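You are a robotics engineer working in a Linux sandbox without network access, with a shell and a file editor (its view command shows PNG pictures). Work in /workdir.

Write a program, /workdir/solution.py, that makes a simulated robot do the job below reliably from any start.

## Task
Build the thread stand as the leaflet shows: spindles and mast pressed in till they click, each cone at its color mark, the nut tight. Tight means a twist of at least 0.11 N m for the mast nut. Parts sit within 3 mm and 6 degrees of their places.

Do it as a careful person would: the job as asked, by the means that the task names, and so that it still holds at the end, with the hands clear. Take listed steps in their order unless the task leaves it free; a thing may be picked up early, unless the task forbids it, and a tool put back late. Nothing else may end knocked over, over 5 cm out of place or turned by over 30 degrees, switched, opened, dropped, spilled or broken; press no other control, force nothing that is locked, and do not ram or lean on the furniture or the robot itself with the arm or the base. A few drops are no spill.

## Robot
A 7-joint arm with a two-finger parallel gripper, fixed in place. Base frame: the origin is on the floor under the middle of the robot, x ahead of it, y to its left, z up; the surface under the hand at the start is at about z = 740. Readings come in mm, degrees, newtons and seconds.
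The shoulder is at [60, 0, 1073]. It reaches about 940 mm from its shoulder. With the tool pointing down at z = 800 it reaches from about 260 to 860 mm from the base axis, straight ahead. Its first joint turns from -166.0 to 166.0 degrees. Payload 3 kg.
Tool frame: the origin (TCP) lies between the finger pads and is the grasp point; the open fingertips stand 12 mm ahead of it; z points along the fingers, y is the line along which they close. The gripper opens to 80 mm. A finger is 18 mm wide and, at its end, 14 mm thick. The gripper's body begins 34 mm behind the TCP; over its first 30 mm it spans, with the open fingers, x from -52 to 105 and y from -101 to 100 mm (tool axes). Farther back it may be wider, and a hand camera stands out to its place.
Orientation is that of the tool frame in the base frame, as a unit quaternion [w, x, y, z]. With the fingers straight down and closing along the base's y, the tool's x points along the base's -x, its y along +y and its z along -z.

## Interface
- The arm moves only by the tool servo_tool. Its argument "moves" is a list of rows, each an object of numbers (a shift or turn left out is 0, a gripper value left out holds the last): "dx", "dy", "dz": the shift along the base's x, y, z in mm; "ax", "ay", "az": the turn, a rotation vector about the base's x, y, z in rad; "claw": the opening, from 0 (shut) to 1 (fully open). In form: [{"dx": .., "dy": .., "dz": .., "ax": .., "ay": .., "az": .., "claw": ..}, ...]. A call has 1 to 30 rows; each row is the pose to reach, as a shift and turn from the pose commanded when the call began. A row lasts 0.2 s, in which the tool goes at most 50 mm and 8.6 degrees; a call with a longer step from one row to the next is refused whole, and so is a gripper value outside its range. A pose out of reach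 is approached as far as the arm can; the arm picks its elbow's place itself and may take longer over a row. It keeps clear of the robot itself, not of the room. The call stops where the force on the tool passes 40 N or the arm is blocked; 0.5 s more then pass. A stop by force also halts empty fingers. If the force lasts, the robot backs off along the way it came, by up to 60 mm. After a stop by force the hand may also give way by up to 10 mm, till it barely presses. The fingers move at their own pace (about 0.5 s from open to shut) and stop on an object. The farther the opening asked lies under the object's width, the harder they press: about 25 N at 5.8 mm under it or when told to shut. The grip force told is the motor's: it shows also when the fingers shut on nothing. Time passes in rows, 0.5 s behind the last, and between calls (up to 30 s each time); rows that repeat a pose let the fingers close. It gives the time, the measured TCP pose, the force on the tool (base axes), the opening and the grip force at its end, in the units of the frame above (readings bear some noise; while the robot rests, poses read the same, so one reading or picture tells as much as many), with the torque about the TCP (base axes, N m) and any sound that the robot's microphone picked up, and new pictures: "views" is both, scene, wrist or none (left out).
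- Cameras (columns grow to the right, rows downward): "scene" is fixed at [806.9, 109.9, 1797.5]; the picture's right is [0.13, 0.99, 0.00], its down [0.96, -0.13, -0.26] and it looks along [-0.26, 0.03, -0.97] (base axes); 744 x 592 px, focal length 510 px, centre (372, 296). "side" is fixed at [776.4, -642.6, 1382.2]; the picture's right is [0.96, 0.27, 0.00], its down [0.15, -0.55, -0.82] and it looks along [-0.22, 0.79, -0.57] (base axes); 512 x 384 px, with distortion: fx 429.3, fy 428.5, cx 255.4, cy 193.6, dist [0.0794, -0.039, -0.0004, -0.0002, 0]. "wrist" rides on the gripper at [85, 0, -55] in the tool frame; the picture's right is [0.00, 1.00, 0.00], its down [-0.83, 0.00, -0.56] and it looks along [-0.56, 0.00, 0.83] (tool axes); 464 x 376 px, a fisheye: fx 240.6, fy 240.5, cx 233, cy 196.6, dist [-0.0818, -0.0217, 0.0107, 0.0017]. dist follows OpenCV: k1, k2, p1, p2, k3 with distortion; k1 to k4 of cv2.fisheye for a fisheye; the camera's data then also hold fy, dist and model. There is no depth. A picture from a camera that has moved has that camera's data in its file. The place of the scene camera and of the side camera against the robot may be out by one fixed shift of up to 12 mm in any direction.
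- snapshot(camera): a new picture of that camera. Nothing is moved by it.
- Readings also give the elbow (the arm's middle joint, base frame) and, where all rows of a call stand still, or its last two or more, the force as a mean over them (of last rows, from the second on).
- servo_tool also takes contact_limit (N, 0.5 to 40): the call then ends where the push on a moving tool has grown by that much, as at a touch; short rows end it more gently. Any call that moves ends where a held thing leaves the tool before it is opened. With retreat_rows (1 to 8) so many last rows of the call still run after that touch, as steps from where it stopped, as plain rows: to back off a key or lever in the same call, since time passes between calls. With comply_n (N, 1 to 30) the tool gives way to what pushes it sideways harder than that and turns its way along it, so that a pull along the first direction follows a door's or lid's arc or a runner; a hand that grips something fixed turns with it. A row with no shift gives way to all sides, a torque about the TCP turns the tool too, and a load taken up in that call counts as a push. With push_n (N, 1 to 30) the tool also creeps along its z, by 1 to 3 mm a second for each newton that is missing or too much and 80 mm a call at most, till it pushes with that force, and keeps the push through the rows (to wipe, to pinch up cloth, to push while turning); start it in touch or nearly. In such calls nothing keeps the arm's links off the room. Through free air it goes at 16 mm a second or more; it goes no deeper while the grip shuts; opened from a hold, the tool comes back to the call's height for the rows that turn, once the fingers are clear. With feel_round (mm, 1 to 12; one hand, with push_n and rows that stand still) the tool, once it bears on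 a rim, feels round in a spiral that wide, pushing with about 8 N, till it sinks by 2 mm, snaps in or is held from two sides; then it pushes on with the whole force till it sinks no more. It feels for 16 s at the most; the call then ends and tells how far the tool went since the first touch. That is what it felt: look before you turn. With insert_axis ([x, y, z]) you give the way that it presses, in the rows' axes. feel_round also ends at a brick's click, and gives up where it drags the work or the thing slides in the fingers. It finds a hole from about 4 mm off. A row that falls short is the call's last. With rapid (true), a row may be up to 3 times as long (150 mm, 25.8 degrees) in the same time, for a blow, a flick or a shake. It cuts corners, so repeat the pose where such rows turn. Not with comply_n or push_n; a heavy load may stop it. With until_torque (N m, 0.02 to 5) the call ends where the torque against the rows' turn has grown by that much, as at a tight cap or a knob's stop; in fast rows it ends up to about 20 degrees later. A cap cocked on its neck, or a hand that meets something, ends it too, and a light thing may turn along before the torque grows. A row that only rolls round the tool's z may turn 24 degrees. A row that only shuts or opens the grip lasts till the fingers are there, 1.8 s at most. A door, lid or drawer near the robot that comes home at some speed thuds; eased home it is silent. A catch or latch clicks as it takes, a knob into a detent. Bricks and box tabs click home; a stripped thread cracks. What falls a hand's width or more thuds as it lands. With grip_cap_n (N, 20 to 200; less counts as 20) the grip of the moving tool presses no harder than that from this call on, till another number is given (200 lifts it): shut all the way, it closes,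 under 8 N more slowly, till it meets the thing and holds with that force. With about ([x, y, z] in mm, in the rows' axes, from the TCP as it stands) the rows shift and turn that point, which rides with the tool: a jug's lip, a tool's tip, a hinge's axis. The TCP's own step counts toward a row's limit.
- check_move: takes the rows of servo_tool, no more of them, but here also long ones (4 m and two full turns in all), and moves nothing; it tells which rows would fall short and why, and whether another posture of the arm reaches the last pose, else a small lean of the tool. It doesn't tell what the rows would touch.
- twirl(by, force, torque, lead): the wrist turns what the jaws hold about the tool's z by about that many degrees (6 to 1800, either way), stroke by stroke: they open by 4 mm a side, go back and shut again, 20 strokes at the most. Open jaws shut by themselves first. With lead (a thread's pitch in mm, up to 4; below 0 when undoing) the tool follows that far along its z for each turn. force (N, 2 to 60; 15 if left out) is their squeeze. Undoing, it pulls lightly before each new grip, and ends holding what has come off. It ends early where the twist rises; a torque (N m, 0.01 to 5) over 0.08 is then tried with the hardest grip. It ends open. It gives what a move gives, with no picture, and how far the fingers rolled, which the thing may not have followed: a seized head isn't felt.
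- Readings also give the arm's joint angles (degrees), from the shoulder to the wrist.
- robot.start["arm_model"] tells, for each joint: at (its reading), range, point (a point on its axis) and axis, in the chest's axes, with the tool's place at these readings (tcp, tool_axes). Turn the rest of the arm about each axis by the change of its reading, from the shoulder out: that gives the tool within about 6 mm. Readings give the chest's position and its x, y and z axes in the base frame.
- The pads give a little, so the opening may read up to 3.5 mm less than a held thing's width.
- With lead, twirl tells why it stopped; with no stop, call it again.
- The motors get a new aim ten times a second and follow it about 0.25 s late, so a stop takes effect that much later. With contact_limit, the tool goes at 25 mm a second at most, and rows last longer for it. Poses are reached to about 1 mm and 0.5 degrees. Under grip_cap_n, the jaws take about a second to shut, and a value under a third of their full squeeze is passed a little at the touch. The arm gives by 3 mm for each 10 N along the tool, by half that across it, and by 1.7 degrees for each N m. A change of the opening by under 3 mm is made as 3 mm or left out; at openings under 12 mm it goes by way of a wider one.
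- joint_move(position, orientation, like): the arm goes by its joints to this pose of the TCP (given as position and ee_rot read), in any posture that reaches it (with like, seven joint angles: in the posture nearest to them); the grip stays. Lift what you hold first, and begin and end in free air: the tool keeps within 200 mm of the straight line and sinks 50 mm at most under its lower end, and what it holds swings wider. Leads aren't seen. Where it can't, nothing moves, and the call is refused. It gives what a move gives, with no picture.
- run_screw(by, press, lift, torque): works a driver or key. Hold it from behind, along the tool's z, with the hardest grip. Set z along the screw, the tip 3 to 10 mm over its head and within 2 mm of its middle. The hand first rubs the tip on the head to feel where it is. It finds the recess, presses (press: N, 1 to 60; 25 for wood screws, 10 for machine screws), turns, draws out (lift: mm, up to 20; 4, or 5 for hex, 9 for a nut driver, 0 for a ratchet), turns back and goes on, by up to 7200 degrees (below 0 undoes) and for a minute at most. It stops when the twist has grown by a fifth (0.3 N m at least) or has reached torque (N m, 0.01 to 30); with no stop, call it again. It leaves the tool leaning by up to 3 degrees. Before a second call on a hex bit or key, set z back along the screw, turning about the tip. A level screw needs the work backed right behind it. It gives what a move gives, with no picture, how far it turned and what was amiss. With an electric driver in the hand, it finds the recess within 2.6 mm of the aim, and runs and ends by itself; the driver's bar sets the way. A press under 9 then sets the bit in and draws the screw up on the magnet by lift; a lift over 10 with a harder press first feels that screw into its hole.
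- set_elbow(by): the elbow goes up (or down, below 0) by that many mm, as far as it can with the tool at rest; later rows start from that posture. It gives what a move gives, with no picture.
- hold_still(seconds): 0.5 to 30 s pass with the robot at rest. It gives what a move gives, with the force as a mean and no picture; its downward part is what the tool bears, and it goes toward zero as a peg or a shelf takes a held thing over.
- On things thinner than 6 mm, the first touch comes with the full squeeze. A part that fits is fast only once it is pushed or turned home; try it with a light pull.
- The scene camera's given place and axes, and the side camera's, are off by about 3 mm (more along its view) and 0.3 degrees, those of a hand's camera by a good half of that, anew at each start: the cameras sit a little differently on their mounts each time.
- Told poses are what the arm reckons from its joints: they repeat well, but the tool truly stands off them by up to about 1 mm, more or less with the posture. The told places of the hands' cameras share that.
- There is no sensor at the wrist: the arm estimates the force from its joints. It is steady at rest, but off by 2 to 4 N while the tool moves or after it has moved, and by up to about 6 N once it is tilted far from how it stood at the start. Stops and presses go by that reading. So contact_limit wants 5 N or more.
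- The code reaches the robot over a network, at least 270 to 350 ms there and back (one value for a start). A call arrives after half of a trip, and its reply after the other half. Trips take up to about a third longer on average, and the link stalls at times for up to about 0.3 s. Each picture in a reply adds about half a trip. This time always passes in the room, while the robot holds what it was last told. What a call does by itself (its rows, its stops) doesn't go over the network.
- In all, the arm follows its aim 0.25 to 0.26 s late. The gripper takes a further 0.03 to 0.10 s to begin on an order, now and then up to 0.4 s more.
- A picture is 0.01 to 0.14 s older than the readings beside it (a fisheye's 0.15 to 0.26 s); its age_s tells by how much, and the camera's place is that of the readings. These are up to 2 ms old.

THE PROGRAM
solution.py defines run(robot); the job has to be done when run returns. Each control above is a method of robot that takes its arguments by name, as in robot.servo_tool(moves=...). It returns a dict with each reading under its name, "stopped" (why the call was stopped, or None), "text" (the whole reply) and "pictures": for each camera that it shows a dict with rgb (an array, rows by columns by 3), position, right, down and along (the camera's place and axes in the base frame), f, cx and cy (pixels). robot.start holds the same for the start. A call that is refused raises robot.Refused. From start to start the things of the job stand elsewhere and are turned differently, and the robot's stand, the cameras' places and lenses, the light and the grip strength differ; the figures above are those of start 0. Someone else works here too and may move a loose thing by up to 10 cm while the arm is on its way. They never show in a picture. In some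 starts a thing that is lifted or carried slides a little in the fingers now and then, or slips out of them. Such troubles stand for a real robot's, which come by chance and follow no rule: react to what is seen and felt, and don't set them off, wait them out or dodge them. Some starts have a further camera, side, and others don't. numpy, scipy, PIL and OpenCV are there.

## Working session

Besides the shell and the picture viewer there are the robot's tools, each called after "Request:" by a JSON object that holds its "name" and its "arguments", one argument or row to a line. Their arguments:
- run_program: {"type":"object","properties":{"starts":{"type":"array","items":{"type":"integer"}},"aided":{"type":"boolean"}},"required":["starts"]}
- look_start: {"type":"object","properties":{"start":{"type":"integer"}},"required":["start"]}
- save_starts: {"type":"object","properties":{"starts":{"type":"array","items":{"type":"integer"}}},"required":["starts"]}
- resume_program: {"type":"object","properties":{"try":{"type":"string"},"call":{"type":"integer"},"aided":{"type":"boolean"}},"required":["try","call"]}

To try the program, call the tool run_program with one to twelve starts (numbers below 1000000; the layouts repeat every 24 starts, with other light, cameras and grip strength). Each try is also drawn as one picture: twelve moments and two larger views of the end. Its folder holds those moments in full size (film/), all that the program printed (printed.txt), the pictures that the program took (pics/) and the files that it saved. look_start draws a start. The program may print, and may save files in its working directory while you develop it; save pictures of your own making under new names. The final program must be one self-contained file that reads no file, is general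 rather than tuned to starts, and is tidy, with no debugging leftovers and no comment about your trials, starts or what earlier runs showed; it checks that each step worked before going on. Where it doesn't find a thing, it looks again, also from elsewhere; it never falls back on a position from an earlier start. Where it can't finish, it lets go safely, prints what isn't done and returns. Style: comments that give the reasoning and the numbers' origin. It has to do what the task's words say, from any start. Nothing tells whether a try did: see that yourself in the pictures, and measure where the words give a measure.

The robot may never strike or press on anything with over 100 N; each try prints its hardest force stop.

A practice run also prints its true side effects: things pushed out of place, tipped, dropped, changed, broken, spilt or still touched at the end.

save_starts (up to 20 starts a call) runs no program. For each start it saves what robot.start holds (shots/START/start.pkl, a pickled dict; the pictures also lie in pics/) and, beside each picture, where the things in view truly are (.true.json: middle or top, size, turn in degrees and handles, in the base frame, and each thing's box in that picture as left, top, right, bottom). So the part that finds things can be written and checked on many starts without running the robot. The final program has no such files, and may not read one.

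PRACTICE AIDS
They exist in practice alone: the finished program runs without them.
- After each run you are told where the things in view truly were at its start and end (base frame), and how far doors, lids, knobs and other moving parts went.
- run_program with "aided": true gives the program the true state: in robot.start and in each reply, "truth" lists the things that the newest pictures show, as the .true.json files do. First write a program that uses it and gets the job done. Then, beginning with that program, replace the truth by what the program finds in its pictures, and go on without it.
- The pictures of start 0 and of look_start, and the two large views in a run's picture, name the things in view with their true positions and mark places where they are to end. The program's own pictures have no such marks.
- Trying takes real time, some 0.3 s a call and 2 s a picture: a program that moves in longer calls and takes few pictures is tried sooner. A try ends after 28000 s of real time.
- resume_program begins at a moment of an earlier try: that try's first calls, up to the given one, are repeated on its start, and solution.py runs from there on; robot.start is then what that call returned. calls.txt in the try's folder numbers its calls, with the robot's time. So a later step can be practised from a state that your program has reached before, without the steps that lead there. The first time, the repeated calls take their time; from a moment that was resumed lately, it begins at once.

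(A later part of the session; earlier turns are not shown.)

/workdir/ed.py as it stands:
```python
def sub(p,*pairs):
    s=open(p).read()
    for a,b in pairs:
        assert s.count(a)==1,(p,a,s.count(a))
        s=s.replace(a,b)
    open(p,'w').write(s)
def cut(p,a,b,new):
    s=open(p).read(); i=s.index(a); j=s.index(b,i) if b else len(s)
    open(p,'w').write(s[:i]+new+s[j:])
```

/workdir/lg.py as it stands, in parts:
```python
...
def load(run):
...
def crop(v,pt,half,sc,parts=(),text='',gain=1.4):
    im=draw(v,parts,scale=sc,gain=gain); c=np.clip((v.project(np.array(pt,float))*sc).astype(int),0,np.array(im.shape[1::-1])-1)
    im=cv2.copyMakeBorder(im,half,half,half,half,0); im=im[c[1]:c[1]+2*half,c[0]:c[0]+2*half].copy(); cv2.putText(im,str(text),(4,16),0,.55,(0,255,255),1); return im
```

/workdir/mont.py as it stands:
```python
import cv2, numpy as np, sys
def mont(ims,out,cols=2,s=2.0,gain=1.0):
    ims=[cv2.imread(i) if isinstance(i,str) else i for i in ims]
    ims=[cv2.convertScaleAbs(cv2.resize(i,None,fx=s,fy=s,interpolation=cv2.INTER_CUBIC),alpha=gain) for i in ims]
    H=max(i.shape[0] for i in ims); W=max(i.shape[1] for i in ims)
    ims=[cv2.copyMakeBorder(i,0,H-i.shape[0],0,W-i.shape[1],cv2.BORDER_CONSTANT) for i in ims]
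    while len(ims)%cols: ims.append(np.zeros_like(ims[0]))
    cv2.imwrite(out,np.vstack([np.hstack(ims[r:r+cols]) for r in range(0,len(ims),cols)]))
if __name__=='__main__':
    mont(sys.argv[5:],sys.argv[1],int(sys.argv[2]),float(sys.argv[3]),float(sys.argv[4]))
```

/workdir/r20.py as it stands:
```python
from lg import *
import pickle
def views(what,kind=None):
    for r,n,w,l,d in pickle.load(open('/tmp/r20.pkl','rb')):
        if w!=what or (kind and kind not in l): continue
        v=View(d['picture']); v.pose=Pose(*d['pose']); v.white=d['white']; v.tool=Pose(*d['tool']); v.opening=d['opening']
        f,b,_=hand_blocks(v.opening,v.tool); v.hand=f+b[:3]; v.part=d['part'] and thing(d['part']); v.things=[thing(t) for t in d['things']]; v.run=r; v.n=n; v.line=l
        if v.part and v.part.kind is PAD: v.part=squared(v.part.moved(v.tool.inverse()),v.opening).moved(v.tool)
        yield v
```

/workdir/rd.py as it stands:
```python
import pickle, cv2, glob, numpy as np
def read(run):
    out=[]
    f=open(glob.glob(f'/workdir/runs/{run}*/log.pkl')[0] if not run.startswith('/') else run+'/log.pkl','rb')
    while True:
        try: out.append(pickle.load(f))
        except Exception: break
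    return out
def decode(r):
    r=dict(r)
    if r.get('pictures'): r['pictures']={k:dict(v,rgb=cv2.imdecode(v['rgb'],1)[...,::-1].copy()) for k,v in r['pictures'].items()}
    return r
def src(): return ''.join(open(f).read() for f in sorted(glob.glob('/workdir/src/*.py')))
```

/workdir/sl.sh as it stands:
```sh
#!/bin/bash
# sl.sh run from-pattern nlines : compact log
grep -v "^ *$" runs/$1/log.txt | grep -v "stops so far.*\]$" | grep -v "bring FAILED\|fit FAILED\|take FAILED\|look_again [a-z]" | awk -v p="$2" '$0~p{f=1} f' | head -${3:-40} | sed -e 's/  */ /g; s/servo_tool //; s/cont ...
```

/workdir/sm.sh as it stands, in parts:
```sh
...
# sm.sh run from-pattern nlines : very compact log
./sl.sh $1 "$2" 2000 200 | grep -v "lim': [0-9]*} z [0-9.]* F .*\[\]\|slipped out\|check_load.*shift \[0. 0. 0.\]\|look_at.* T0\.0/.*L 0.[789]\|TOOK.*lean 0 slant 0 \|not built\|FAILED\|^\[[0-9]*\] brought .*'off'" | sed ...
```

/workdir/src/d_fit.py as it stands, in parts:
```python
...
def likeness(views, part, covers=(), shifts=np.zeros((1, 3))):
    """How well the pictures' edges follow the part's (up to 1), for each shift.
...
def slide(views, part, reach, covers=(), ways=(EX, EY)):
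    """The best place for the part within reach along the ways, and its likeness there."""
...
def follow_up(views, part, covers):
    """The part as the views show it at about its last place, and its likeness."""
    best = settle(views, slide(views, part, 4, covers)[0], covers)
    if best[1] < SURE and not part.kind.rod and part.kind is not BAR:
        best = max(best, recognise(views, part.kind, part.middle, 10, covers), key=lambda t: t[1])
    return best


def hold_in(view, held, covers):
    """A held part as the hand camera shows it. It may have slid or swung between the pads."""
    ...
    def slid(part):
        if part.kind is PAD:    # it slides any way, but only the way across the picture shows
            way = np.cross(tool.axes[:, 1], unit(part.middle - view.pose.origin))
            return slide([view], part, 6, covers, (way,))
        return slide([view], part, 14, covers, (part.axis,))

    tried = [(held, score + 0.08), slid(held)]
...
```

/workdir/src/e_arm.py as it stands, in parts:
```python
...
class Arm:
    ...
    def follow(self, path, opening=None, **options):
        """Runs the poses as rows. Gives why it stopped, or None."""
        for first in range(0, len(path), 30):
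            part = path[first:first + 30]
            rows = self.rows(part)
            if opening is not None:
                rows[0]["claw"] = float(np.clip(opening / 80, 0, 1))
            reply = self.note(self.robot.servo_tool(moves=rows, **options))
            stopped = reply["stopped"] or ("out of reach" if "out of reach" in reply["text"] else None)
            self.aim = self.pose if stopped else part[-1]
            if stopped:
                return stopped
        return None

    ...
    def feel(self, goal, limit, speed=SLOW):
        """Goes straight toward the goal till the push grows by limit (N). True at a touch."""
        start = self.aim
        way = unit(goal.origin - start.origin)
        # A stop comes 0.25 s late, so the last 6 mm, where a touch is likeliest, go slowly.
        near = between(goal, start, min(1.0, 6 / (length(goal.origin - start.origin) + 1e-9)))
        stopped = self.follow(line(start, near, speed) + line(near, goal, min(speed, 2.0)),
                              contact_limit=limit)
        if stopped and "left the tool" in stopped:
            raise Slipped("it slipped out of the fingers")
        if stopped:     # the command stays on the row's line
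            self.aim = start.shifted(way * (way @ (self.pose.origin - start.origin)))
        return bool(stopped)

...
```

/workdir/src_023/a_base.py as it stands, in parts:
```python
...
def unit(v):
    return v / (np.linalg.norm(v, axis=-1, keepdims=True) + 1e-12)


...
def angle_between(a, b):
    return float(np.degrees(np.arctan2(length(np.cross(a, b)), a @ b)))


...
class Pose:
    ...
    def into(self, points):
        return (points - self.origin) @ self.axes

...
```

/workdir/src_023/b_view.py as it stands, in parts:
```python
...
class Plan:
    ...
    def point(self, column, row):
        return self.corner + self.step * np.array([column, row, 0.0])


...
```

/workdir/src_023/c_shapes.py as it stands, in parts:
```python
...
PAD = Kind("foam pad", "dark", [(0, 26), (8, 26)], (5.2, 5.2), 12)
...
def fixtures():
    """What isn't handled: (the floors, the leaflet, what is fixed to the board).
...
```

View /workdir/v/a.png

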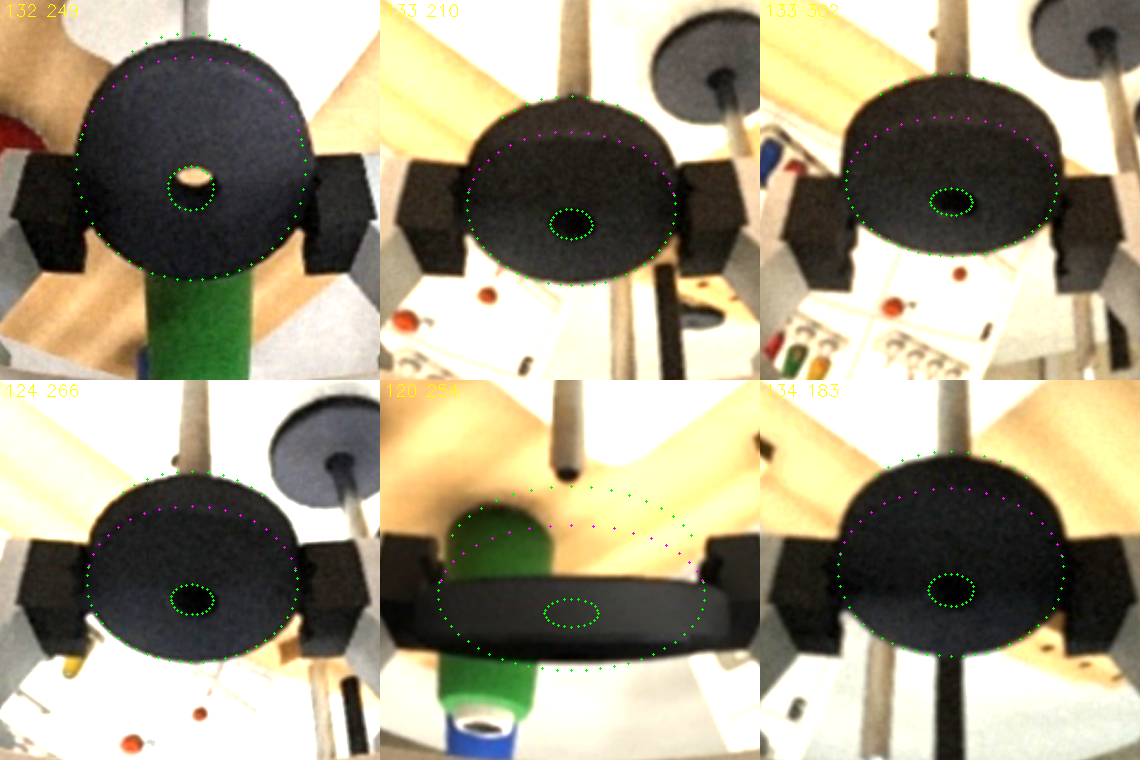

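```bash
cd /workdir && python3 - <<'E'
from ed import *
sub('src/d_fit.py',
('''        if part.kind is PAD:    # it slides any way, but only the way across the picture shows
            way = np.cross(tool.axes[:, 1], unit(part.middle - view.pose.origin))
            return slide([view], part, 6, covers, (way,))
        return slide([view], part, 14, covers, (part.axis,))
''','''        if part.kind is not PAD:
            return slide([view], part, 14, covers, (part.axis,))
        # Both ways look much alike from the camera, but a pinched disc mostly rolls sideways.
        sideways, outward = (slide([view], part, 8, covers, (way,)) for way in tool.axes.T[::2])
        return outward if outward[1] > sideways[1] + 0.08 else sideways
'''))
E
cat > /tmp/p.py <<'E'
from r20 import *
fl,leaf,onb=fixtures(); fixed=[leaf,*onb]
for v in views('check_load','foam pad'):
    s=hold_in(v,v.part,fixed+v.things)
    if s is not v.part: print(v.run,v.n,round(likeness([v],v.part,[])[0],2),round(likeness([v],s,[])[0],2),v.tool.into(s.middle)-v.tool.into(v.part.middle),round(angle_between(s.axis,v.part.axis)))
for run,n in (('023_start136',170),('023_start138',171),('023_start138',100),('023_start136',112),('022_start120',602)):
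    V=load(run); ks=[k for k in sorted(V) if k<=n]; vs=[V[k] for k in ks[-2:]]; rod=[t for t in vs[1].things if t.kind.rod and t.tilt>30][0]
    r,s=follow_up(vs,rod,fixed+[t for t in vs[1].things if t is not rod]); print(run,r.middle,round(r.tilt,1),round(s,2))
E
OMP_NUM_THREADS=1 python3 - < /tmp/p.py; ./build.sh dev
```

```text
120 254 0.19 0.68 [  0.5  -0.  -10. ] 30
120 284 0.31 0.6 [ 3. -0.  0.] 0
121 203 0.26 0.66 [-3. -0.  0.] 0
123 249 0.48 0.61 [-2.5  0.  -0. ] 0
124 266 0.27 0.79 [-4.  0.  0.] 0
126 321 0.39 0.77 [-3.  0.  0.] 0
129 221 0.3 0.64 [-3.  0. -0.] 0
130 199 0.5 0.73 [-2.5 -0.   0. ] 0
131 181 0.55 0.69 [ 2.  0. -0.] 6
023_start136 [-298.9 -188.4  753. ] 90.0 0.46
023_start138 [ 111.  -219.6  753. ] 90.0 0.69
023_start138 [ 126.4 -132.8  774. ] 91.3 0.56
023_start136 [-129.2 -201.7  753. ] 90.0 0.63
022_start120 [-227.3  -67.9  764.8] 99.0 0.74
2699 solution.py
```

Request:
{"name": "run_program", "arguments": {
  "starts": [136,138,143,144,145,146,147,148,149,150,151,152]
}}

```text
start 136: the program ran to its end; ended at 1133 s after 580 calls; force stops 0; side effects: none; picture: runs/025_start136/film.png
truly, at the start (base frame, mm): foam pad middle [310.0, 467.0, 753.0], turned 81.0 degrees; cone holder middle [513.0, 95.0, 768.0], turned -65.0 degrees; yellow thread cone middle [787.0, -131.0, 802.0], turned 31.0 degrees; foam pad middle [508.0, 525.0, 749.0], turned -145.0 degrees; cone holder middle [332.0, 267.0, 768.0], turned 92.0 degrees; green thread cone middle [800.0, 72.0, 802.0], turned -45.0 degrees; foam pad middle [264.0, 305.0, 753.0], turned 81.0 degrees; cone holder middle [401.0, 124.0, 763.0], turned 24.0 degrees; red thread cone middle [726.0, -2.0, 802.0], turned -45.0 degrees; foam pad middle [454.0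, 328.0, 753.0], turned -139.0 degrees; cone holder middle [590.0, 3.0, 768.0], turned -105.0 degrees; blue thread cone middle [928.0, 20.0, 802.0], turned -12.0 degrees; thread guide bar middle [673.0, 277.0, 765.0], turned -45.0 degrees; spindle middle [394.0, 542.0, 794.0], turned -45.0 degrees; spindle middle [422.0, 514.0, 794.0], turned -45.0 degrees; spindle middle [450.0, 486.0, 794.0], turned -45.0 degrees
truly, at the end (base frame, mm): foam pad middle [504.0, 267.0, 775.0], turned 49.0 degrees; cone holder middle [610.0, 161.0, 799.0], turned -86.0 degrees; yellow thread cone middle [504.0, 268.0, 833.0], turned -20.0 degrees; foam pad middle [663.0, 108.0, 775.0], turned -180.0 degrees; cone holder middle [504.0, 268.0, 799.0], turned 61.0 degrees; green thread cone middle [557.0, 214.0, 833.0], turned 15.0 degrees; foam pad middle [557.0, 214.0, 775.0], turned 65.0 degrees; cone holder middle [663.0, 108.0, 799.0], turned 17.0 degrees; red thread cone middle [609.0, 160.0, 833.0], turned -29.0 degrees; foam pad middle [610.0, 160.0, 775.0], turned -156.0 degrees; cone holder middle [557.0, 214.0, 799.0], turned -107.0 degrees; blue thread cone middle [664.0, 109.0, 833.0], turned 78.0 degrees; thread guide bar middle [616.0, 219.0, 975.0], turned -45.0 degrees; spindle middle [557.0, 214.0, 800.0], turned -88.0 degrees; spindle middle [610.0, 161.0, 800.0], turned -89.0 degrees; spindle middle [663.0, 108.0, 800.0], turned -88.0 degrees
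yellow cone: it slipped out of the fingers
The thread stand is built.
calls 580 time 1132 real 3168

start 138: the program ran to its end; ended at 1117 s after 574 calls; force stops 0; side effects: none; picture: runs/025_start138/film.png
truly, at the start (base frame, mm): foam pad middle [310.0, 399.0, 753.0], turned -21.0 degrees; cone holder middle [279.0, 322.0, 768.0], turned -51.0 degrees; yellow thread cone middle [882.0, -86.0, 802.0], turned 157.0 degrees; foam pad middle [422.0, 408.0, 753.0], turned -45.0 degrees; cone holder middle [311.0, 209.0, 763.0], turned 162.0 degrees; green thread cone middle [800.0, 72.0, 802.0], turned -45.0 degrees; foam pad middle [393.0, 147.0, 752.0], turned 33.0 degrees; cone holder middle [542.0, 129.0, 768.0], turned -131.0 degrees; red thread cone middle [726.0, -2.0, 802.0], turned -45.0 degrees; foam pad middle [363.0, 312.0, 753.0], turned 82.0 degrees; cone holder middle [684.0, -94.0, 768.0], turned 114.0 degrees; blue thread cone middle [915.0, 33.0, 802.0], turned 69.0 degrees; thread guide bar middle [673.0, 277.0, 765.0], turned -45.0 degrees; spindle middle [394.0, 542.0, 794.0], turned -45.0 degrees; spindle middle [422.0, 514.0, 794.0], turned -45.0 degrees; spindle middle [450.0, 486.0, 794.0], turned -45.0 degrees
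truly, at the end (base frame, mm): foam pad middle [504.0, 268.0, 775.0], turned -55.0 degrees; cone holder middle [504.0, 267.0, 799.0], turned -93.0 degrees; yellow thread cone middle [504.0, 267.0, 833.0], turned -171.0 degrees; foam pad middle [610.0, 161.0, 775.0], turned -95.0 degrees; cone holder middle [663.0, 108.0, 799.0], turned 102.0 degrees; green thread cone middle [557.0, 214.0, 833.0], turned -60.0 degrees; foam pad middle [662.0, 108.0, 775.0], turned 24.0 degrees; cone holder middle [557.0, 214.0, 799.0], turned -68.0 degrees; red thread cone middle [610.0, 161.0, 833.0], turned 60.0 degrees; foam pad middle [557.0, 213.0, 775.0], turned 55.0 degrees; cone holder middle [610.0, 161.0, 799.0], turned 150.0 degrees; blue thread cone middle [663.0, 108.0, 833.0], turned 144.0 degrees; thread guide bar middle [616.0, 219.0, 975.0], turned -45.0 degrees; spindle middle [557.0, 214.0, 800.0], turned 172.0 degrees; spindle middle [610.0, 161.0, 800.0], turned -88.0 degrees; spindle middle [504.0, 267.0, 800.0], turned -59.0 degrees
spindle: it did not find its hole
spindle: it did not find its hole
spindle: it did not find its hole
The thread stand is built.
calls 574 time 1116 real 3528

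start 143: the program ran to its end; ended at 1012 s after 546 calls; force stops 0; side effects: none; picture: runs/025_start143/film.png
truly, at the start (base frame, mm): foam pad middle [339.0, 367.0, 753.0], turned 12.0 degrees; cone holder middle [390.0, 101.0, 768.0], turned 89.0 degrees; yellow thread cone middle [833.0, -136.0, 802.0], turned -124.0 degrees; foam pad middle [384.0, 194.0, 753.0], turned -154.0 degrees; cone holder middle [602.0, -153.0, 759.0], turned -87.0 degrees; green thread cone middle [800.0, 1.0, 802.0], turned -45.0 degrees; foam pad middle [441.0, 509.0, 750.0], turned -109.0 degrees; cone holder middle [469.0, 19.0, 768.0], turned -56.0 degrees; red thread cone middle [726.0, -73.0, 802.0], turned -45.0 degrees; foam pad middle [318.0, 247.0, 753.0], turned -123.0 degrees; cone holder middle [549.0, -36.0, 768.0], turned 58.0 degrees; blue thread cone middle [910.0, -52.0, 802.0], turned -127.0 degrees; thread guide bar middle [673.0, 206.0, 765.0], turned -45.0 degrees; spindle middle [394.0, 472.0, 794.0], turned -45.0 degrees; spindle middle [422.0, 443.0, 794.0], turned -45.0 degrees; spindle middle [450.0, 415.0, 794.0], turned -45.0 degrees
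truly, at the end (base frame, mm): foam pad middle [610.0, 89.0, 775.0], turned -18.0 degrees; cone holder middle [557.0, 143.0, 799.0], turned 89.0 degrees; yellow thread cone middle [504.0, 197.0, 833.0], turned -94.0 degrees; foam pad middle [557.0, 143.0, 775.0], turned -170.0 degrees; cone holder middle [610.0, 90.0, 799.0], turned -56.0 degrees; green thread cone middle [556.0, 143.0, 833.0], turned 15.0 degrees; foam pad middle [663.0, 37.0, 775.0], turned -154.0 degrees; cone holder middle [504.0, 196.0, 799.0], turned -55.0 degrees; red thread cone middle [610.0, 91.0, 833.0], turned -30.0 degrees; foam pad middle [504.0, 195.0, 775.0], turned -147.0 degrees; cone holder middle [663.0, 38.0, 799.0], turned 65.0 degrees; blue thread cone middle [663.0, 38.0, 833.0], turned -52.0 degrees; thread guide bar middle [616.0, 150.0, 975.0], turned -45.0 degrees; spindle middle [610.0, 90.0, 800.0], turned -89.0 degrees; spindle middle [663.0, 37.0, 800.0], turned -103.0 degrees; spindle middle [557.0, 143.0, 800.0], turned -74.0 degrees
The thread stand is built.
calls 546 time 1012 real 3007

start 144: the program ran to its end; ended at 1177 s after 623 calls; force stops 0; side effects: none; picture: runs/025_start144/film.png
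truly, at the start (base frame, mm): foam pad middle [370.0, 483.0, 753.0], turned -49.0 degrees; cone holder middle [379.0, 215.0, 768.0], turned 179.0 degrees; yellow thread cone middle [806.0, -137.0, 802.0], turned -66.0 degrees; foam pad middle [467.0, 351.0, 753.0], turned 126.0 degrees; cone holder middle [283.0, 195.0, 754.0], turned -44.0 degrees; green thread cone middle [800.0, 72.0, 802.0], turned -45.0 degrees; foam pad middle [272.0, 445.0, 753.0], turned -148.0 degrees; cone holder middle [439.0, 132.0, 768.0], turned 9.0 degrees; red thread cone middle [726.0, -2.0, 802.0], turned -45.0 degrees; foam pad middle [339.0, 378.0, 753.0], turned -155.0 degrees; cone holder middle [613.0, 12.0, 768.0], turned -10.0 degrees; blue thread cone middle [923.0, 51.0, 802.0], turned 125.0 degrees; thread guide bar middle [673.0, 277.0, 765.0], turned -45.0 degrees; spindle middle [394.0, 542.0, 794.0], turned -45.0 degrees; spindle middle [422.0, 514.0, 794.0], turned -45.0 degrees; spindle middle [450.0, 486.0, 794.0], turned -45.0 degrees
truly, at the end (base frame, mm): foam pad middle [663.0, 108.0, 775.0], turned -107.0 degrees; cone holder middle [504.0, 268.0, 799.0], turned 148.0 degrees; yellow thread cone middle [504.0, 268.0, 833.0], turned -22.0 degrees; foam pad middle [611.0, 161.0, 775.0], turned 126.0 degrees; cone holder middle [663.0, 109.0, 799.0], turned 112.0 degrees; green thread cone middle [557.0, 214.0, 833.0], turned 0.0 degrees; foam pad middle [503.0, 267.0, 775.0], turned 149.0 degrees; cone holder middle [557.0, 214.0, 799.0], turned 9.0 degrees; red thread cone middle [610.0, 161.0, 833.0], turned -30.0 degrees; foam pad middle [557.0, 213.0, 775.0], turned -164.0 degrees; cone holder middle [610.0, 160.0, 799.0], turned 50.0 degrees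; blue thread cone middle [664.0, 109.0, 833.0], turned -160.0 degrees; thread guide bar middle [617.0, 220.0, 975.0], turned -45.0 degrees; spindle middle [610.0, 161.0, 800.0], turned -88.0 degrees; spindle middle [557.0, 214.0, 800.0], turned -73.0 degrees; spindle middle [663.0, 108.0, 800.0], turned -87.0 degrees
guide bar: it slipped out of the fingers
The thread stand is built.
calls 623 time 1177 real 3308

start 145: the program ran to its end; ended at 1088 s after 565 calls; force stops 0; side effects: none; picture: runs/025_start145/film.png
truly, at the start (base frame, mm): foam pad middle [34.0, 619.0, 751.0], turned 0.0 degrees; cone holder middle [407.0, 236.0, 754.0], turned -159.0 degrees; yellow thread cone middle [771.0, 344.0, 802.0], turned -24.0 degrees; foam pad middle [128.0, 507.0, 753.0], turned 100.0 degrees; cone holder middle [619.0, 270.0, 763.0], turned -27.0 degrees; green thread cone middle [615.0, 517.0, 802.0], turned 0.0 degrees; foam pad middle [35.0, 339.0, 753.0], turned 109.0 degrees; cone holder middle [312.0, 306.0, 768.0], turned 78.0 degrees; red thread cone middle [615.0, 412.0, 802.0], turned 0.0 degrees; foam pad middle [156.0, 387.0, 753.0], turned 39.0 degrees; cone holder middle [547.0, 318.0, 768.0], turned 34.0 degrees; blue thread cone middle [775.0, 545.0, 802.0], turned -118.0 degrees; thread guide bar middle [380.0, 572.0, 765.0], turned 0.0 degrees; spindle middle [-5.0, 562.0, 794.0], turned 0.0 degrees; spindle middle [35.0, 562.0, 794.0], turned 0.0 degrees; spindle middle [75.0, 562.0, 794.0], turned 0.0 degrees
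truly, at the end (base frame, mm): foam pad middle [418.0, 445.0, 775.0], turned -36.0 degrees; cone holder middle [492.0, 446.0, 799.0], turned -21.0 degrees; yellow thread cone middle [268.0, 445.0, 833.0], turned 7.0 degrees; foam pad middle [492.0, 445.0, 775.0], turned 43.0 degrees; cone holder middle [417.0, 445.0, 799.0], turned 32.0 degrees; green thread cone middle [342.0, 445.0, 833.0], turned 59.0 degrees; foam pad middle [342.0, 445.0, 775.0], turned 96.0 degrees; cone holder middle [342.0, 445.0, 799.0], turned 92.0 degrees; red thread cone middle [417.0, 445.0, 833.0], turned 15.0 degrees; foam pad middle [268.0, 445.0, 775.0], turned 26.0 degrees; cone holder middle [268.0, 445.0, 799.0], turned -10.0 degrees; blue thread cone middle [492.0, 447.0, 833.0], turned -29.0 degrees; thread guide bar middle [381.0, 492.0, 975.0], turned -180.0 degrees; spindle middle [493.0, 445.0, 800.0], turned -47.0 degrees; spindle middle [418.0, 445.0, 800.0], turned -47.0 degrees; spindle middle [343.0, 445.0, 800.0], turned -33.0 degrees
The thread stand is built.
calls 565 time 1088 real 3133

start 146: the program ran to its end; ended at 1084 s after 588 calls; force stops 0; side effects: none; picture: runs/025_start146/film.png
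truly, at the start (base frame, mm): foam pad middle [291.0, 610.0, 753.0], turned -45.0 degrees; cone holder middle [328.0, 341.0, 768.0], turned -68.0 degrees; yellow thread cone middle [745.0, 62.0, 802.0], turned 164.0 degrees; foam pad middle [379.0, 516.0, 753.0], turned 96.0 degrees; cone holder middle [212.0, 479.0, 768.0], turned -73.0 degrees; green thread cone middle [730.0, 214.0, 802.0], turned -45.0 degrees; foam pad middle [138.0, 536.0, 753.0], turned 101.0 degrees; cone holder middle [332.0, 220.0, 754.0], turned 139.0 degrees; red thread cone middle [655.0, 139.0, 802.0], turned -45.0 degrees; foam pad middle [278.0, 411.0, 753.0], turned -104.0 degrees; cone holder middle [585.0, 115.0, 768.0], turned 10.0 degrees; blue thread cone middle [858.0, 129.0, 802.0], turned 15.0 degrees; thread guide bar middle [602.0, 419.0, 765.0], turned -45.0 degrees; spindle middle [323.0, 684.0, 794.0], turned -45.0 degrees; spindle middle [351.0, 655.0, 794.0], turned -45.0 degrees; spindle middle [380.0, 627.0, 794.0], turned -45.0 degrees
truly, at the end (base frame, mm): foam pad middle [487.0, 356.0, 775.0], turned -29.0 degrees; cone holder middle [486.0, 356.0, 799.0], turned -68.0 degrees; yellow thread cone middle [433.0, 409.0, 833.0], turned -151.0 degrees; foam pad middle [539.0, 303.0, 775.0], turned 125.0 degrees; cone holder middle [433.0, 409.0, 799.0], turned -101.0 degrees; green thread cone middle [486.0, 356.0, 833.0], turned -15.0 degrees; foam pad middle [593.0, 250.0, 775.0], turned 65.0 degrees; cone holder middle [592.0, 249.0, 799.0], turned -140.0 degrees; red thread cone middle [539.0, 302.0, 833.0], turned -29.0 degrees; foam pad middle [433.0, 408.0, 775.0], turned -125.0 degrees; cone holder middle [539.0, 302.0, 799.0], turned 41.0 degrees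; blue thread cone middle [592.0, 250.0, 833.0], turned 31.0 degrees; thread guide bar middle [545.0, 362.0, 975.0], turned -45.0 degrees; spindle middle [592.0, 249.0, 800.0], turned -91.0 degrees; spindle middle [433.0, 408.0, 800.0], turned -62.0 degrees; spindle middle [486.0, 355.0, 800.0], turned -77.0 degrees
The thread stand is built.
calls 588 time 1083 real 3041

start 147: the program ran to its end; ended at 1083 s after 571 calls; force stops 0; side effects: none; picture: runs/025_start147/film.png
truly, at the start (base frame, mm): foam pad middle [316.0, 358.0, 753.0], turned 144.0 degrees; cone holder middle [435.0, 118.0, 768.0], turned 120.0 degrees; yellow thread cone middle [848.0, -98.0, 802.0], turned -176.0 degrees; foam pad middle [424.0, 431.0, 753.0], turned -36.0 degrees; cone holder middle [513.0, -35.0, 754.0], turned -42.0 degrees; green thread cone middle [800.0, 72.0, 802.0], turned -45.0 degrees; foam pad middle [217.0, 404.0, 753.0], turned 116.0 degrees; cone holder middle [288.0, 264.0, 768.0], turned 178.0 degrees; red thread cone middle [726.0, -2.0, 802.0], turned -45.0 degrees; foam pad middle [404.0, 325.0, 753.0], turned 74.0 degrees; cone holder middle [579.0, 57.0, 768.0], turned -7.0 degrees; blue thread cone middle [922.0, -1.0, 802.0], turned 24.0 degrees; thread guide bar middle [673.0, 277.0, 765.0], turned -45.0 degrees; spindle middle [394.0, 542.0, 794.0], turned -45.0 degrees; spindle middle [422.0, 514.0, 794.0], turned -45.0 degrees; spindle middle [450.0, 486.0, 794.0], turned -45.0 degrees
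truly, at the end (base frame, mm): foam pad middle [504.0, 267.0, 775.0], turned 126.0 degrees; cone holder middle [504.0, 267.0, 799.0], turned 135.0 degrees; yellow thread cone middle [504.0, 268.0, 833.0], turned -146.0 degrees; foam pad middle [610.0, 161.0, 775.0], turned -72.0 degrees; cone holder middle [664.0, 108.0, 799.0], turned 150.0 degrees; green thread cone middle [558.0, 215.0, 833.0], turned 0.0 degrees; foam pad middle [663.0, 107.0, 775.0], turned 91.0 degrees; cone holder middle [557.0, 214.0, 799.0], turned 178.0 degrees; red thread cone middle [610.0, 160.0, 833.0], turned -30.0 degrees; foam pad middle [557.0, 214.0, 775.0], turned 54.0 degrees; cone holder middle [610.0, 160.0, 799.0], turned 9.0 degrees; blue thread cone middle [664.0, 109.0, 833.0], turned 98.0 degrees; thread guide bar middle [616.0, 220.0, 975.0], turned -45.0 degrees; spindle middle [557.0, 214.0, 800.0], turned -88.0 degrees; spindle middle [610.0, 161.0, 800.0], turned -88.0 degrees; spindle middle [504.0, 267.0, 800.0], turned -60.0 degrees
The thread stand is built.
calls 571 time 1082 real 3125

start 148: the program ran to its end; ended at 1071 s after 592 calls; force stops 0; side effects: none; picture: runs/025_start148/film.png
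truly, at the start (base frame, mm): foam pad middle [292.0, 342.0, 753.0], turned 52.0 degrees; cone holder middle [503.0, 132.0, 768.0], turned -145.0 degrees; yellow thread cone middle [879.0, -66.0, 802.0], turned 79.0 degrees; foam pad middle [504.0, 391.0, 753.0], turned 61.0 degrees; cone holder middle [362.0, 269.0, 768.0], turned -147.0 degrees; green thread cone middle [836.0, 107.0, 802.0], turned -45.0 degrees; foam pad middle [359.0, 410.0, 753.0], turned 21.0 degrees; cone holder middle [406.0, 228.0, 768.0], turned 20.0 degrees; red thread cone middle [762.0, 33.0, 802.0], turned -45.0 degrees; foam pad middle [457.0, 481.0, 753.0], turned -114.0 degrees; cone holder middle [627.0, 32.0, 768.0], turned -94.0 degrees; blue thread cone middle [924.0, 5.0, 802.0], turned -125.0 degrees; thread guide bar middle [709.0, 313.0, 765.0], turned -45.0 degrees; spindle middle [429.0, 578.0, 794.0], turned -45.0 degrees; spindle middle [458.0, 549.0, 794.0], turned -45.0 degrees; spindle middle [486.0, 521.0, 794.0], turned -45.0 degrees
truly, at the end (base frame, mm): foam pad middle [592.0, 248.0, 775.0], turned 18.0 degrees; cone holder middle [592.0, 249.0, 799.0], turned -145.0 degrees; yellow thread cone middle [539.0, 303.0, 833.0], turned 110.0 degrees; foam pad middle [645.0, 197.0, 775.0], turned 53.0 degrees; cone holder middle [698.0, 144.0, 799.0], turned -178.0 degrees; green thread cone middle [593.0, 249.0, 833.0], turned -75.0 degrees; foam pad middle [539.0, 302.0, 775.0], turned -39.0 degrees; cone holder middle [645.0, 196.0, 799.0], turned 6.0 degrees; red thread cone middle [644.0, 196.0, 833.0], turned 61.0 degrees; foam pad middle [698.0, 143.0, 775.0], turned 52.0 degrees; cone holder middle [539.0, 302.0, 799.0], turned -93.0 degrees; blue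 thread cone middle [697.0, 144.0, 833.0], turned -50.0 degrees; thread guide bar middle [651.0, 255.0, 975.0], turned 135.0 degrees; spindle middle [645.0, 196.0, 800.0], turned -88.0 degrees; spindle middle [592.0, 249.0, 800.0], turned -73.0 degrees; spindle middle [698.0, 143.0, 800.0], turned -88.0 degrees
foam pad: it slipped out of the fingers
foam pad: it slipped out of the fingers
The thread stand is built.
calls 592 time 1071 real 3196

start 149: the program ran to its end; ended at 1152 s after 637 calls; force stops 0; side effects: none; picture: runs/025_start149/film.png
truly, at the start (base frame, mm): foam pad middle [351.0, 426.0, 753.0], turned 173.0 degrees; cone holder middle [435.0, -27.0, 754.0], turned 145.0 degrees; yellow thread cone middle [823.0, -204.0, 802.0], turned -175.0 degrees; foam pad middle [509.0, 436.0, 751.0], turned -120.0 degrees; cone holder middle [310.0, 140.0, 759.0], turned -33.0 degrees; green thread cone middle [800.0, 1.0, 802.0], turned -45.0 degrees; foam pad middle [295.0, 309.0, 753.0], turned 5.0 degrees; cone holder middle [265.0, 189.0, 759.0], turned 91.0 degrees; red thread cone middle [726.0, -73.0, 802.0], turned -45.0 degrees; foam pad middle [371.0, 189.0, 753.0], turned 97.0 degrees; cone holder middle [578.0, -38.0, 768.0], turned -45.0 degrees; blue thread cone middle [928.0, -68.0, 802.0], turned -177.0 degrees; thread guide bar middle [673.0, 206.0, 765.0], turned -45.0 degrees; spindle middle [394.0, 472.0, 794.0], turned -45.0 degrees; spindle middle [422.0, 443.0, 794.0], turned -45.0 degrees; spindle middle [450.0, 415.0, 794.0], turned -45.0 degrees
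truly, at the end (base frame, mm): foam pad middle [610.0, 90.0, 775.0], turned 110.0 degrees; cone holder middle [663.0, 38.0, 799.0], turned -113.0 degrees; yellow thread cone middle [503.0, 197.0, 833.0], turned -130.0 degrees; foam pad middle [664.0, 38.0, 775.0], turned -152.0 degrees; cone holder middle [558.0, 143.0, 799.0], turned -32.0 degrees; green thread cone middle [559.0, 143.0, 833.0], turned -98.0 degrees; foam pad middle [504.0, 197.0, 775.0], turned 5.0 degrees; cone holder middle [610.0, 91.0, 799.0], turned 66.0 degrees; red thread cone middle [610.0, 91.0, 833.0], turned -6.0 degrees; foam pad middle [557.0, 143.0, 775.0], turned 126.0 degrees; cone holder middle [504.0, 197.0, 799.0], turned -30.0 degrees; blue thread cone middle [663.0, 38.0, 833.0], turned -117.0 degrees; thread guide bar middle [616.0, 149.0, 975.0], turned -45.0 degrees; spindle middle [610.0, 90.0, 800.0], turned -89.0 degrees; spindle middle [663.0, 37.0, 800.0], turned -103.0 degrees; spindle middle [504.0, 196.0, 800.0], turned -75.0 degrees
green cone: it slipped out of the fingers
red cone: it slipped out of the fingers
The thread stand is built.
calls 637 time 1152 real 3254

start 150: the program ran to its end; ended at 1163 s after 634 calls; force stops 0; side effects: none; picture: runs/025_start150/film.png
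truly, at the start (base frame, mm): foam pad middle [22.0, 529.0, 753.0], turned 124.0 degrees; cone holder middle [94.0, 470.0, 763.0], turned 125.0 degrees; yellow thread cone middle [674.0, 542.0, 802.0], turned 28.0 degrees; foam pad middle [-14.0, 628.0, 753.0], turned -129.0 degrees; cone holder middle [160.0, 436.0, 754.0], turned 14.0 degrees; green thread cone middle [515.0, 717.0, 802.0], turned 0.0 degrees; foam pad middle [-132.0, 651.0, 753.0], turned -75.0 degrees; cone holder middle [383.0, 499.0, 768.0], turned -72.0 degrees; red thread cone middle [515.0, 612.0, 802.0], turned 0.0 degrees; foam pad middle [67.0, 618.0, 753.0], turned 95.0 degrees; cone holder middle [451.0, 551.0, 768.0], turned 12.0 degrees; blue thread cone middle [647.0, 654.0, 802.0], turned 165.0 degrees; thread guide bar middle [280.0, 772.0, 765.0], turned 0.0 degrees; spindle middle [-105.0, 762.0, 794.0], turned 0.0 degrees; spindle middle [-65.0, 762.0, 794.0], turned 0.0 degrees; spindle middle [-25.0, 762.0, 794.0], turned 0.0 degrees
truly, at the end (base frame, mm): foam pad middle [167.0, 645.0, 775.0], turned 94.0 degrees; cone holder middle [318.0, 645.0, 799.0], turned 111.0 degrees; yellow thread cone middle [166.0, 646.0, 833.0], turned 24.0 degrees; foam pad middle [242.0, 645.0, 775.0], turned -153.0 degrees; cone holder middle [393.0, 645.0, 799.0], turned -21.0 degrees; green thread cone middle [242.0, 645.0, 833.0], turned 120.0 degrees; foam pad middle [392.0, 645.0, 775.0], turned -105.0 degrees; cone holder middle [167.0, 646.0, 799.0], turned -55.0 degrees; red thread cone middle [317.0, 646.0, 833.0], turned 20.0 degrees; foam pad middle [318.0, 645.0, 775.0], turned 78.0 degrees; cone holder middle [243.0, 645.0, 799.0], turned -18.0 degrees; blue thread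 cone middle [392.0, 646.0, 833.0], turned -134.0 degrees; thread guide bar middle [280.0, 691.0, 975.0], turned -180.0 degrees; spindle middle [318.0, 645.0, 800.0], turned -29.0 degrees; spindle middle [243.0, 645.0, 800.0], turned -29.0 degrees; spindle middle [393.0, 645.0, 800.0], turned -43.0 degrees
yellow cone: it slipped out of the fingers
nut: it slipped out of the fingers
The thread stand is built.
calls 634 time 1163 real 3303

start 151: the program ran to its end; ended at 1028 s after 547 calls; force stops 1, the hardest at 42 N; side effects: none; picture: runs/025_start151/film.png
truly, at the start (base frame, mm): foam pad middle [34.0, 670.0, 750.0], turned 70.0 degrees; cone holder middle [106.0, 354.0, 768.0], turned -40.0 degrees; yellow thread cone middle [715.0, 462.0, 802.0], turned 0.0 degrees; foam pad middle [136.0, 540.0, 753.0], turned -33.0 degrees; cone holder middle [538.0, 343.0, 768.0], turned 83.0 degrees; green thread cone middle [615.0, 567.0, 802.0], turned 0.0 degrees; foam pad middle [29.0, 416.0, 753.0], turned 142.0 degrees; cone holder middle [291.0, 318.0, 763.0], turned 26.0 degrees; red thread cone middle [615.0, 462.0, 802.0], turned 0.0 degrees; foam pad middle [316.0, 397.0, 753.0], turned 77.0 degrees; cone holder middle [706.0, 379.0, 768.0], turned 60.0 degrees; blue thread cone middle [744.0, 578.0, 802.0], turned -121.0 degrees; thread guide bar middle [380.0, 622.0, 765.0], turned 0.0 degrees; spindle middle [-5.0, 612.0, 794.0], turned 0.0 degrees; spindle middle [35.0, 612.0, 794.0], turned 0.0 degrees; spindle middle [75.0, 612.0, 794.0], turned 0.0 degrees
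truly, at the end (base frame, mm): foam pad middle [492.0, 495.0, 775.0], turned 24.0 degrees; cone holder middle [268.0, 495.0, 799.0], turned -68.0 degrees; yellow thread cone middle [268.0, 495.0, 833.0], turned 30.0 degrees; foam pad middle [417.0, 495.0, 775.0], turned -97.0 degrees; cone holder middle [343.0, 495.0, 799.0], turned 129.0 degrees; green thread cone middle [342.0, 495.0, 833.0], turned 42.0 degrees; foam pad middle [268.0, 495.0, 775.0], turned 129.0 degrees; cone holder middle [492.0, 495.0, 799.0], turned 22.0 degrees; red thread cone middle [417.0, 495.0, 833.0], turned 16.0 degrees; foam pad middle [343.0, 494.0, 775.0], turned 92.0 degrees; cone holder middle [417.0, 495.0, 799.0], turned 73.0 degrees; blue thread cone middle [492.0, 496.0, 833.0], turned -46.0 degrees; thread guide bar middle [381.0, 542.0, 975.0], turned 180.0 degrees; spindle middle [493.0, 495.0, 800.0], turned -47.0 degrees; spindle middle [418.0, 495.0, 800.0], turned -47.0 degrees; spindle middle [343.0, 495.0, 800.0], turned -32.0 degrees
The thread stand is built.
calls 547 time 1028 real 3025

start 152: the program ran to its end; ended at 1028 s after 571 calls; force stops 0; side effects: none; picture: runs/025_start152/film.png
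truly, at the start (base frame, mm): foam pad middle [233.0, 590.0, 753.0], turned -69.0 degrees; cone holder middle [285.0, 356.0, 768.0], turned -155.0 degrees; yellow thread cone middle [769.0, 111.0, 802.0], turned -136.0 degrees; foam pad middle [310.0, 508.0, 753.0], turned -16.0 degrees; cone holder middle [171.0, 502.0, 768.0], turned 30.0 degrees; green thread cone middle [730.0, 214.0, 802.0], turned -45.0 degrees; foam pad middle [183.0, 410.0, 750.0], turned -14.0 degrees; cone holder middle [404.0, 274.0, 768.0], turned -50.0 degrees; red thread cone middle [655.0, 139.0, 802.0], turned -45.0 degrees; foam pad middle [237.0, 477.0, 753.0], turned 46.0 degrees; cone holder middle [550.0, 106.0, 768.0], turned 146.0 degrees; blue thread cone middle [856.0, 185.0, 802.0], turned -174.0 degrees; thread guide bar middle [602.0, 419.0, 765.0], turned -45.0 degrees; spindle middle [323.0, 684.0, 794.0], turned -45.0 degrees; spindle middle [351.0, 655.0, 794.0], turned -45.0 degrees; spindle middle [380.0, 627.0, 794.0], turned -45.0 degrees
truly, at the end (base frame, mm): foam pad middle [433.0, 408.0, 775.0], turned -91.0 degrees; cone holder middle [486.0, 356.0, 799.0], turned -113.0 degrees; yellow thread cone middle [433.0, 409.0, 833.0], turned -106.0 degrees; foam pad middle [486.0, 356.0, 775.0], turned 17.0 degrees; cone holder middle [434.0, 408.0, 799.0], turned 15.0 degrees; green thread cone middle [486.0, 356.0, 833.0], turned -15.0 degrees; foam pad middle [592.0, 250.0, 775.0], turned -74.0 degrees; cone holder middle [539.0, 303.0, 799.0], turned -51.0 degrees; red thread cone middle [539.0, 303.0, 833.0], turned -30.0 degrees; foam pad middle [539.0, 303.0, 775.0], turned 22.0 degrees; cone holder middle [592.0, 250.0, 799.0], turned 131.0 degrees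; blue thread cone middle [593.0, 251.0, 833.0], turned -143.0 degrees; thread guide bar middle [545.0, 362.0, 975.0], turned -45.0 degrees; spindle middle [539.0, 302.0, 800.0], turned -88.0 degrees; spindle middle [486.0, 355.0, 800.0], turned -73.0 degrees; spindle middle [592.0, 249.0, 800.0], turned -88.0 degrees
cone holder: it isn't where it was last seen
The thread stand is built.
calls 571 time 1028 real 2959
```

```bash
cd /workdir && cp -r src src_025; f(){ sed -e 's/  */ /g; s/servo_tool //; s/contact_limit/lim/; s/foam //g; s/np.float64//' | cut -c1-${1:-160}; }; grep -v "^ *$" runs/025_start138/log.txt | grep -B7 -A1 "fit FAILED" | f | head -34; echo; grep -B4 -A3 "passed its limit" runs/025_start151/log.txt | f; grep -c "rose to the torque\|twirl" runs/025_start1*/log.txt | tr '\n' ' ' | sed 's/runs.025_start//g; s/.log.txt//g'; grep "DRAGGED\|UNWIND" runs/025_start1*/log.txt | f
```

```text
[124 t211] {'lim': 7} z 828.6 F [-1.8 0.6 0.2] op 26.0 []
[126 t215] TOOK spindle head -150 lean 0 slant -1 op 6.8 35.9 load [-0.9 0. 0.6]
[129 t220] check_load spindle L 0.55 -> 0.7 shift [-0.2 0.2 7.2] foot [1. 0.1 7.2] turn [ 0. 0.8 -0.4] 
[133 t224] check_load spindle L 0.64 -> 0.75 shift [ 0.2 -0. 3.4] foot [ 4.1 -0.5 3.3] turn [ 0.3 2.8 -0.2] 
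[135 t228] brought spindle ('head 164 lean 3', 'goal z', (846.1), 'short', 0, 'off', array([0.4, 0.3]))
[136 t229] {'lim': 7} z 868.2 F [-1.2 0.9 -0.2] op 6.8 ['stopped in row 3: touch']
[137 t246] {'push_n': 12, 'feel_round': 4} z 865.5 F [-0.2 -0.8 5.1] op 6.8 ['the tool went since the first touch: [-1.0, -0.4, -2.4]']
[137 t246] fit FAILED Failed it did not find its hole
[142 t252] check_load spindle L 0.6 -> 0.76 shift [-0.4 0.2 -2.5] foot [-0.9 1.3 -2.4] turn [-0.8 -0.4 0.1] 
[143 t254] brought spindle ('head 164 lean 2', 'goal z', (843.6), 'short', 0, 'off', array([ 0.2, -0.1]))
[144 t255] {'lim': 7} z 865.2 F [-1.8 1.7 0.7] op 6.8 ['stopped in row 3: touch']
[145 t272] {'push_n': 12, 'feel_round': 4} z 865.3 F [-2.7 -0.6 6.5] op 6.8 ['the tool went since the first touch: [1.0, 0.2, -0.1]']
[145 t272] fit FAILED Failed it did not find its hole
[150 t282] check_load spindle L 0.68 -> 0.68 shift [-0. 0. -0.] foot [-0. 0. 0.] turn [-0. 0. -0.] 

[484 t788] check_load upper mast L 0.52 -> 0.52 shift [ 0. -0. 0.] foot [ 0. -0. -0.] turn [-0. 0. 0.] 
[485 t791] brought upper mast ('head 150 lean 0', 'goal z', (960.0), 'short', 0, 'off', array([ 0.4, -0.4]))
[486 t793] {'lim': 7} z 961.8 F [-0.8 -1. -0.9] op 12.0 ['stopped in row 8: touch']
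[487 t796] {'lim': 28} z 961.4 F [-0.9 -2.6 19.8] op 12.0 []
[488 t798] {'lim': 34} z 960.3 F [-1.7 -5.9 0.6] op 12.0 ['heard: snap', 'stopped in row 6: the force on the tool passed its limit at 42 N (the readings are fro
[492 t804] BUILT upper mast 

[497 t811] look_at guide bar [-501. -150.1 744.8] T0.3/90 yaw -90.0 L 0.87 was [ 0.6 0.1 -0.8] 
136:3 138:4 143:3 144:3 145:3 146:3 147:3 148:4 149:4 150:3 151:3 152:3 runs/025_start146/log.txt:[370 t607] UNWIND True [ 38.3 -28. -0.2 139.3 -0.1 68.7 0.1]
```

View /workdir/runs/025_start150/film.png

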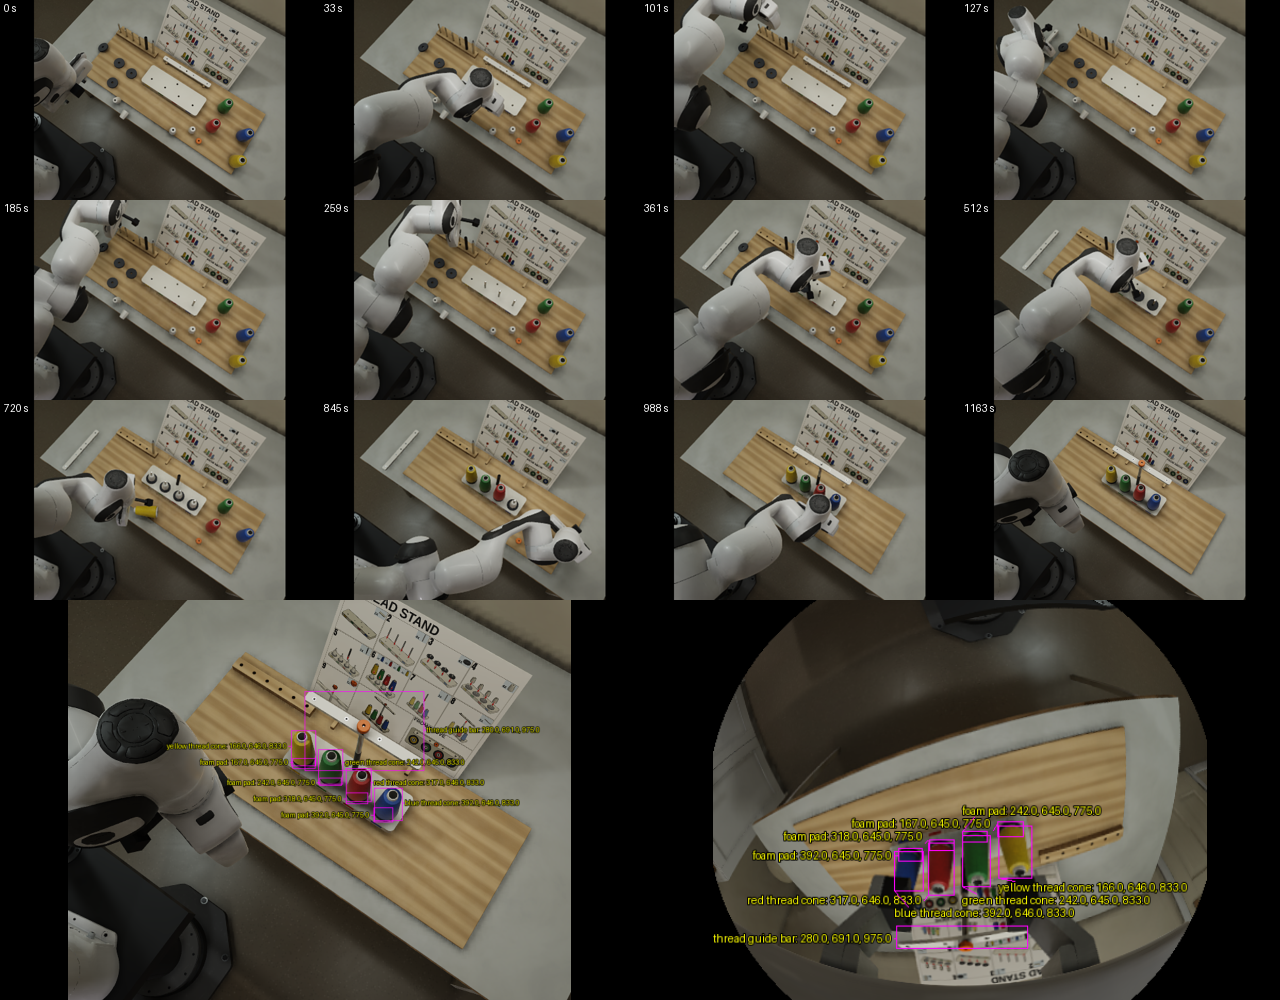

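```bash
cd /workdir && ./sl.sh 025_start138 "^.150 " 18 150; cat > /tmp/p.py <<'E'
from lg import *
V=load('025_start138'); ims=[]; ks=[k for k in sorted(V) if 100<=k<=165 and V[k].part]; print(ks)
for n in ks[:8]:
    v=V[n]; ims.append(crop(v,v.part.point(50),190,2.6,[v.part],text=n,gain=1.2))
mont(ims,'v/a.png',4,1)
E
python3 - < /tmp/p.py
```

```text
[150] check_load spindle L 0.68 -> 0.68 shift [-0. 0. -0.] foot [-0. 0. 0.] turn [-0. 0. -0.] 
[151] brought spindle ('head 14 lean 2', 'goal z', np.float64(839.6), 'short', 0, 'off', array([0. , 0.3]))
[152] {'lim': 7} z 861.2 F [-2.8 1.3 1.3] op 6.8 ['stopped in row 3: touch']
[153] {'push_n': 12, 'feel_round': 4} z 860.9 F [-2. -0.7 7.6] op 7.1 ['the tool went since the first touch: [0.8, -0.5, -0.5]']
[153] set_down FAILED Failed it did not find its hole
[158] check_load spindle L 0.45 -> 0.76 shift [-0.4 -0.2 -2.3] foot [-0.8 -1.9 -2.3] turn [1.2 -0.3 -0.3] 
[160] brought spindle ('head 44 lean 2', 'goal z', np.float64(841.4), 'short', 0, 'off', array([0.5, 0.7]))
[161] {'lim': 7} z 863.9 F [-0.8 2.1 1.2] op 7.1 ['stopped in row 3: touch']
[162] {'push_n': 12, 'feel_round': 4} z 846.3 F [-2.3 -2.4 6.7] op 7.1 ['the tool went since the first touch: [0.2, 0.6, -2.7]']
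[163] {'lim': 28} z 838.0 F [-4.9 -6.6 21.4] op 7.8 ['heard: snap']
[167] BUILT spindle 
[172] look_at spindle [-306.2 -10.3 794.5] T0.9/24 L 0.52 was [1.1 0.2 0. ] 
[180] {'lim': 7} z 829.2 F [-3.2 1.1 -0.7] op 25.7 []
[182] TOOK spindle head 135 lean 0 slant -1 op 7.8 36.2 load [-0.7 -0. 0.3]
[185] check_load spindle L 0.74 -> 0.74 shift [0. -0. -0.] foot [0. -0. -0.] turn [-0. 0. 0.] 
[186] brought spindle ('head 120 lean 1', 'goal z', np.float64(835.3), 'short', 0, 'off', array([0. , -0.6]))
[187] {'lim': 7} z 851.1 F [-1.9 0.5 -0.7] op 7.8 ['stopped in row 3: touch']
[188] {'lim': 7} z 835.9 F [-1.1 -0.1 0.4] op 7.8 ['stopped in row 6: touch']
[107, 129, 133, 142, 150, 158]
```

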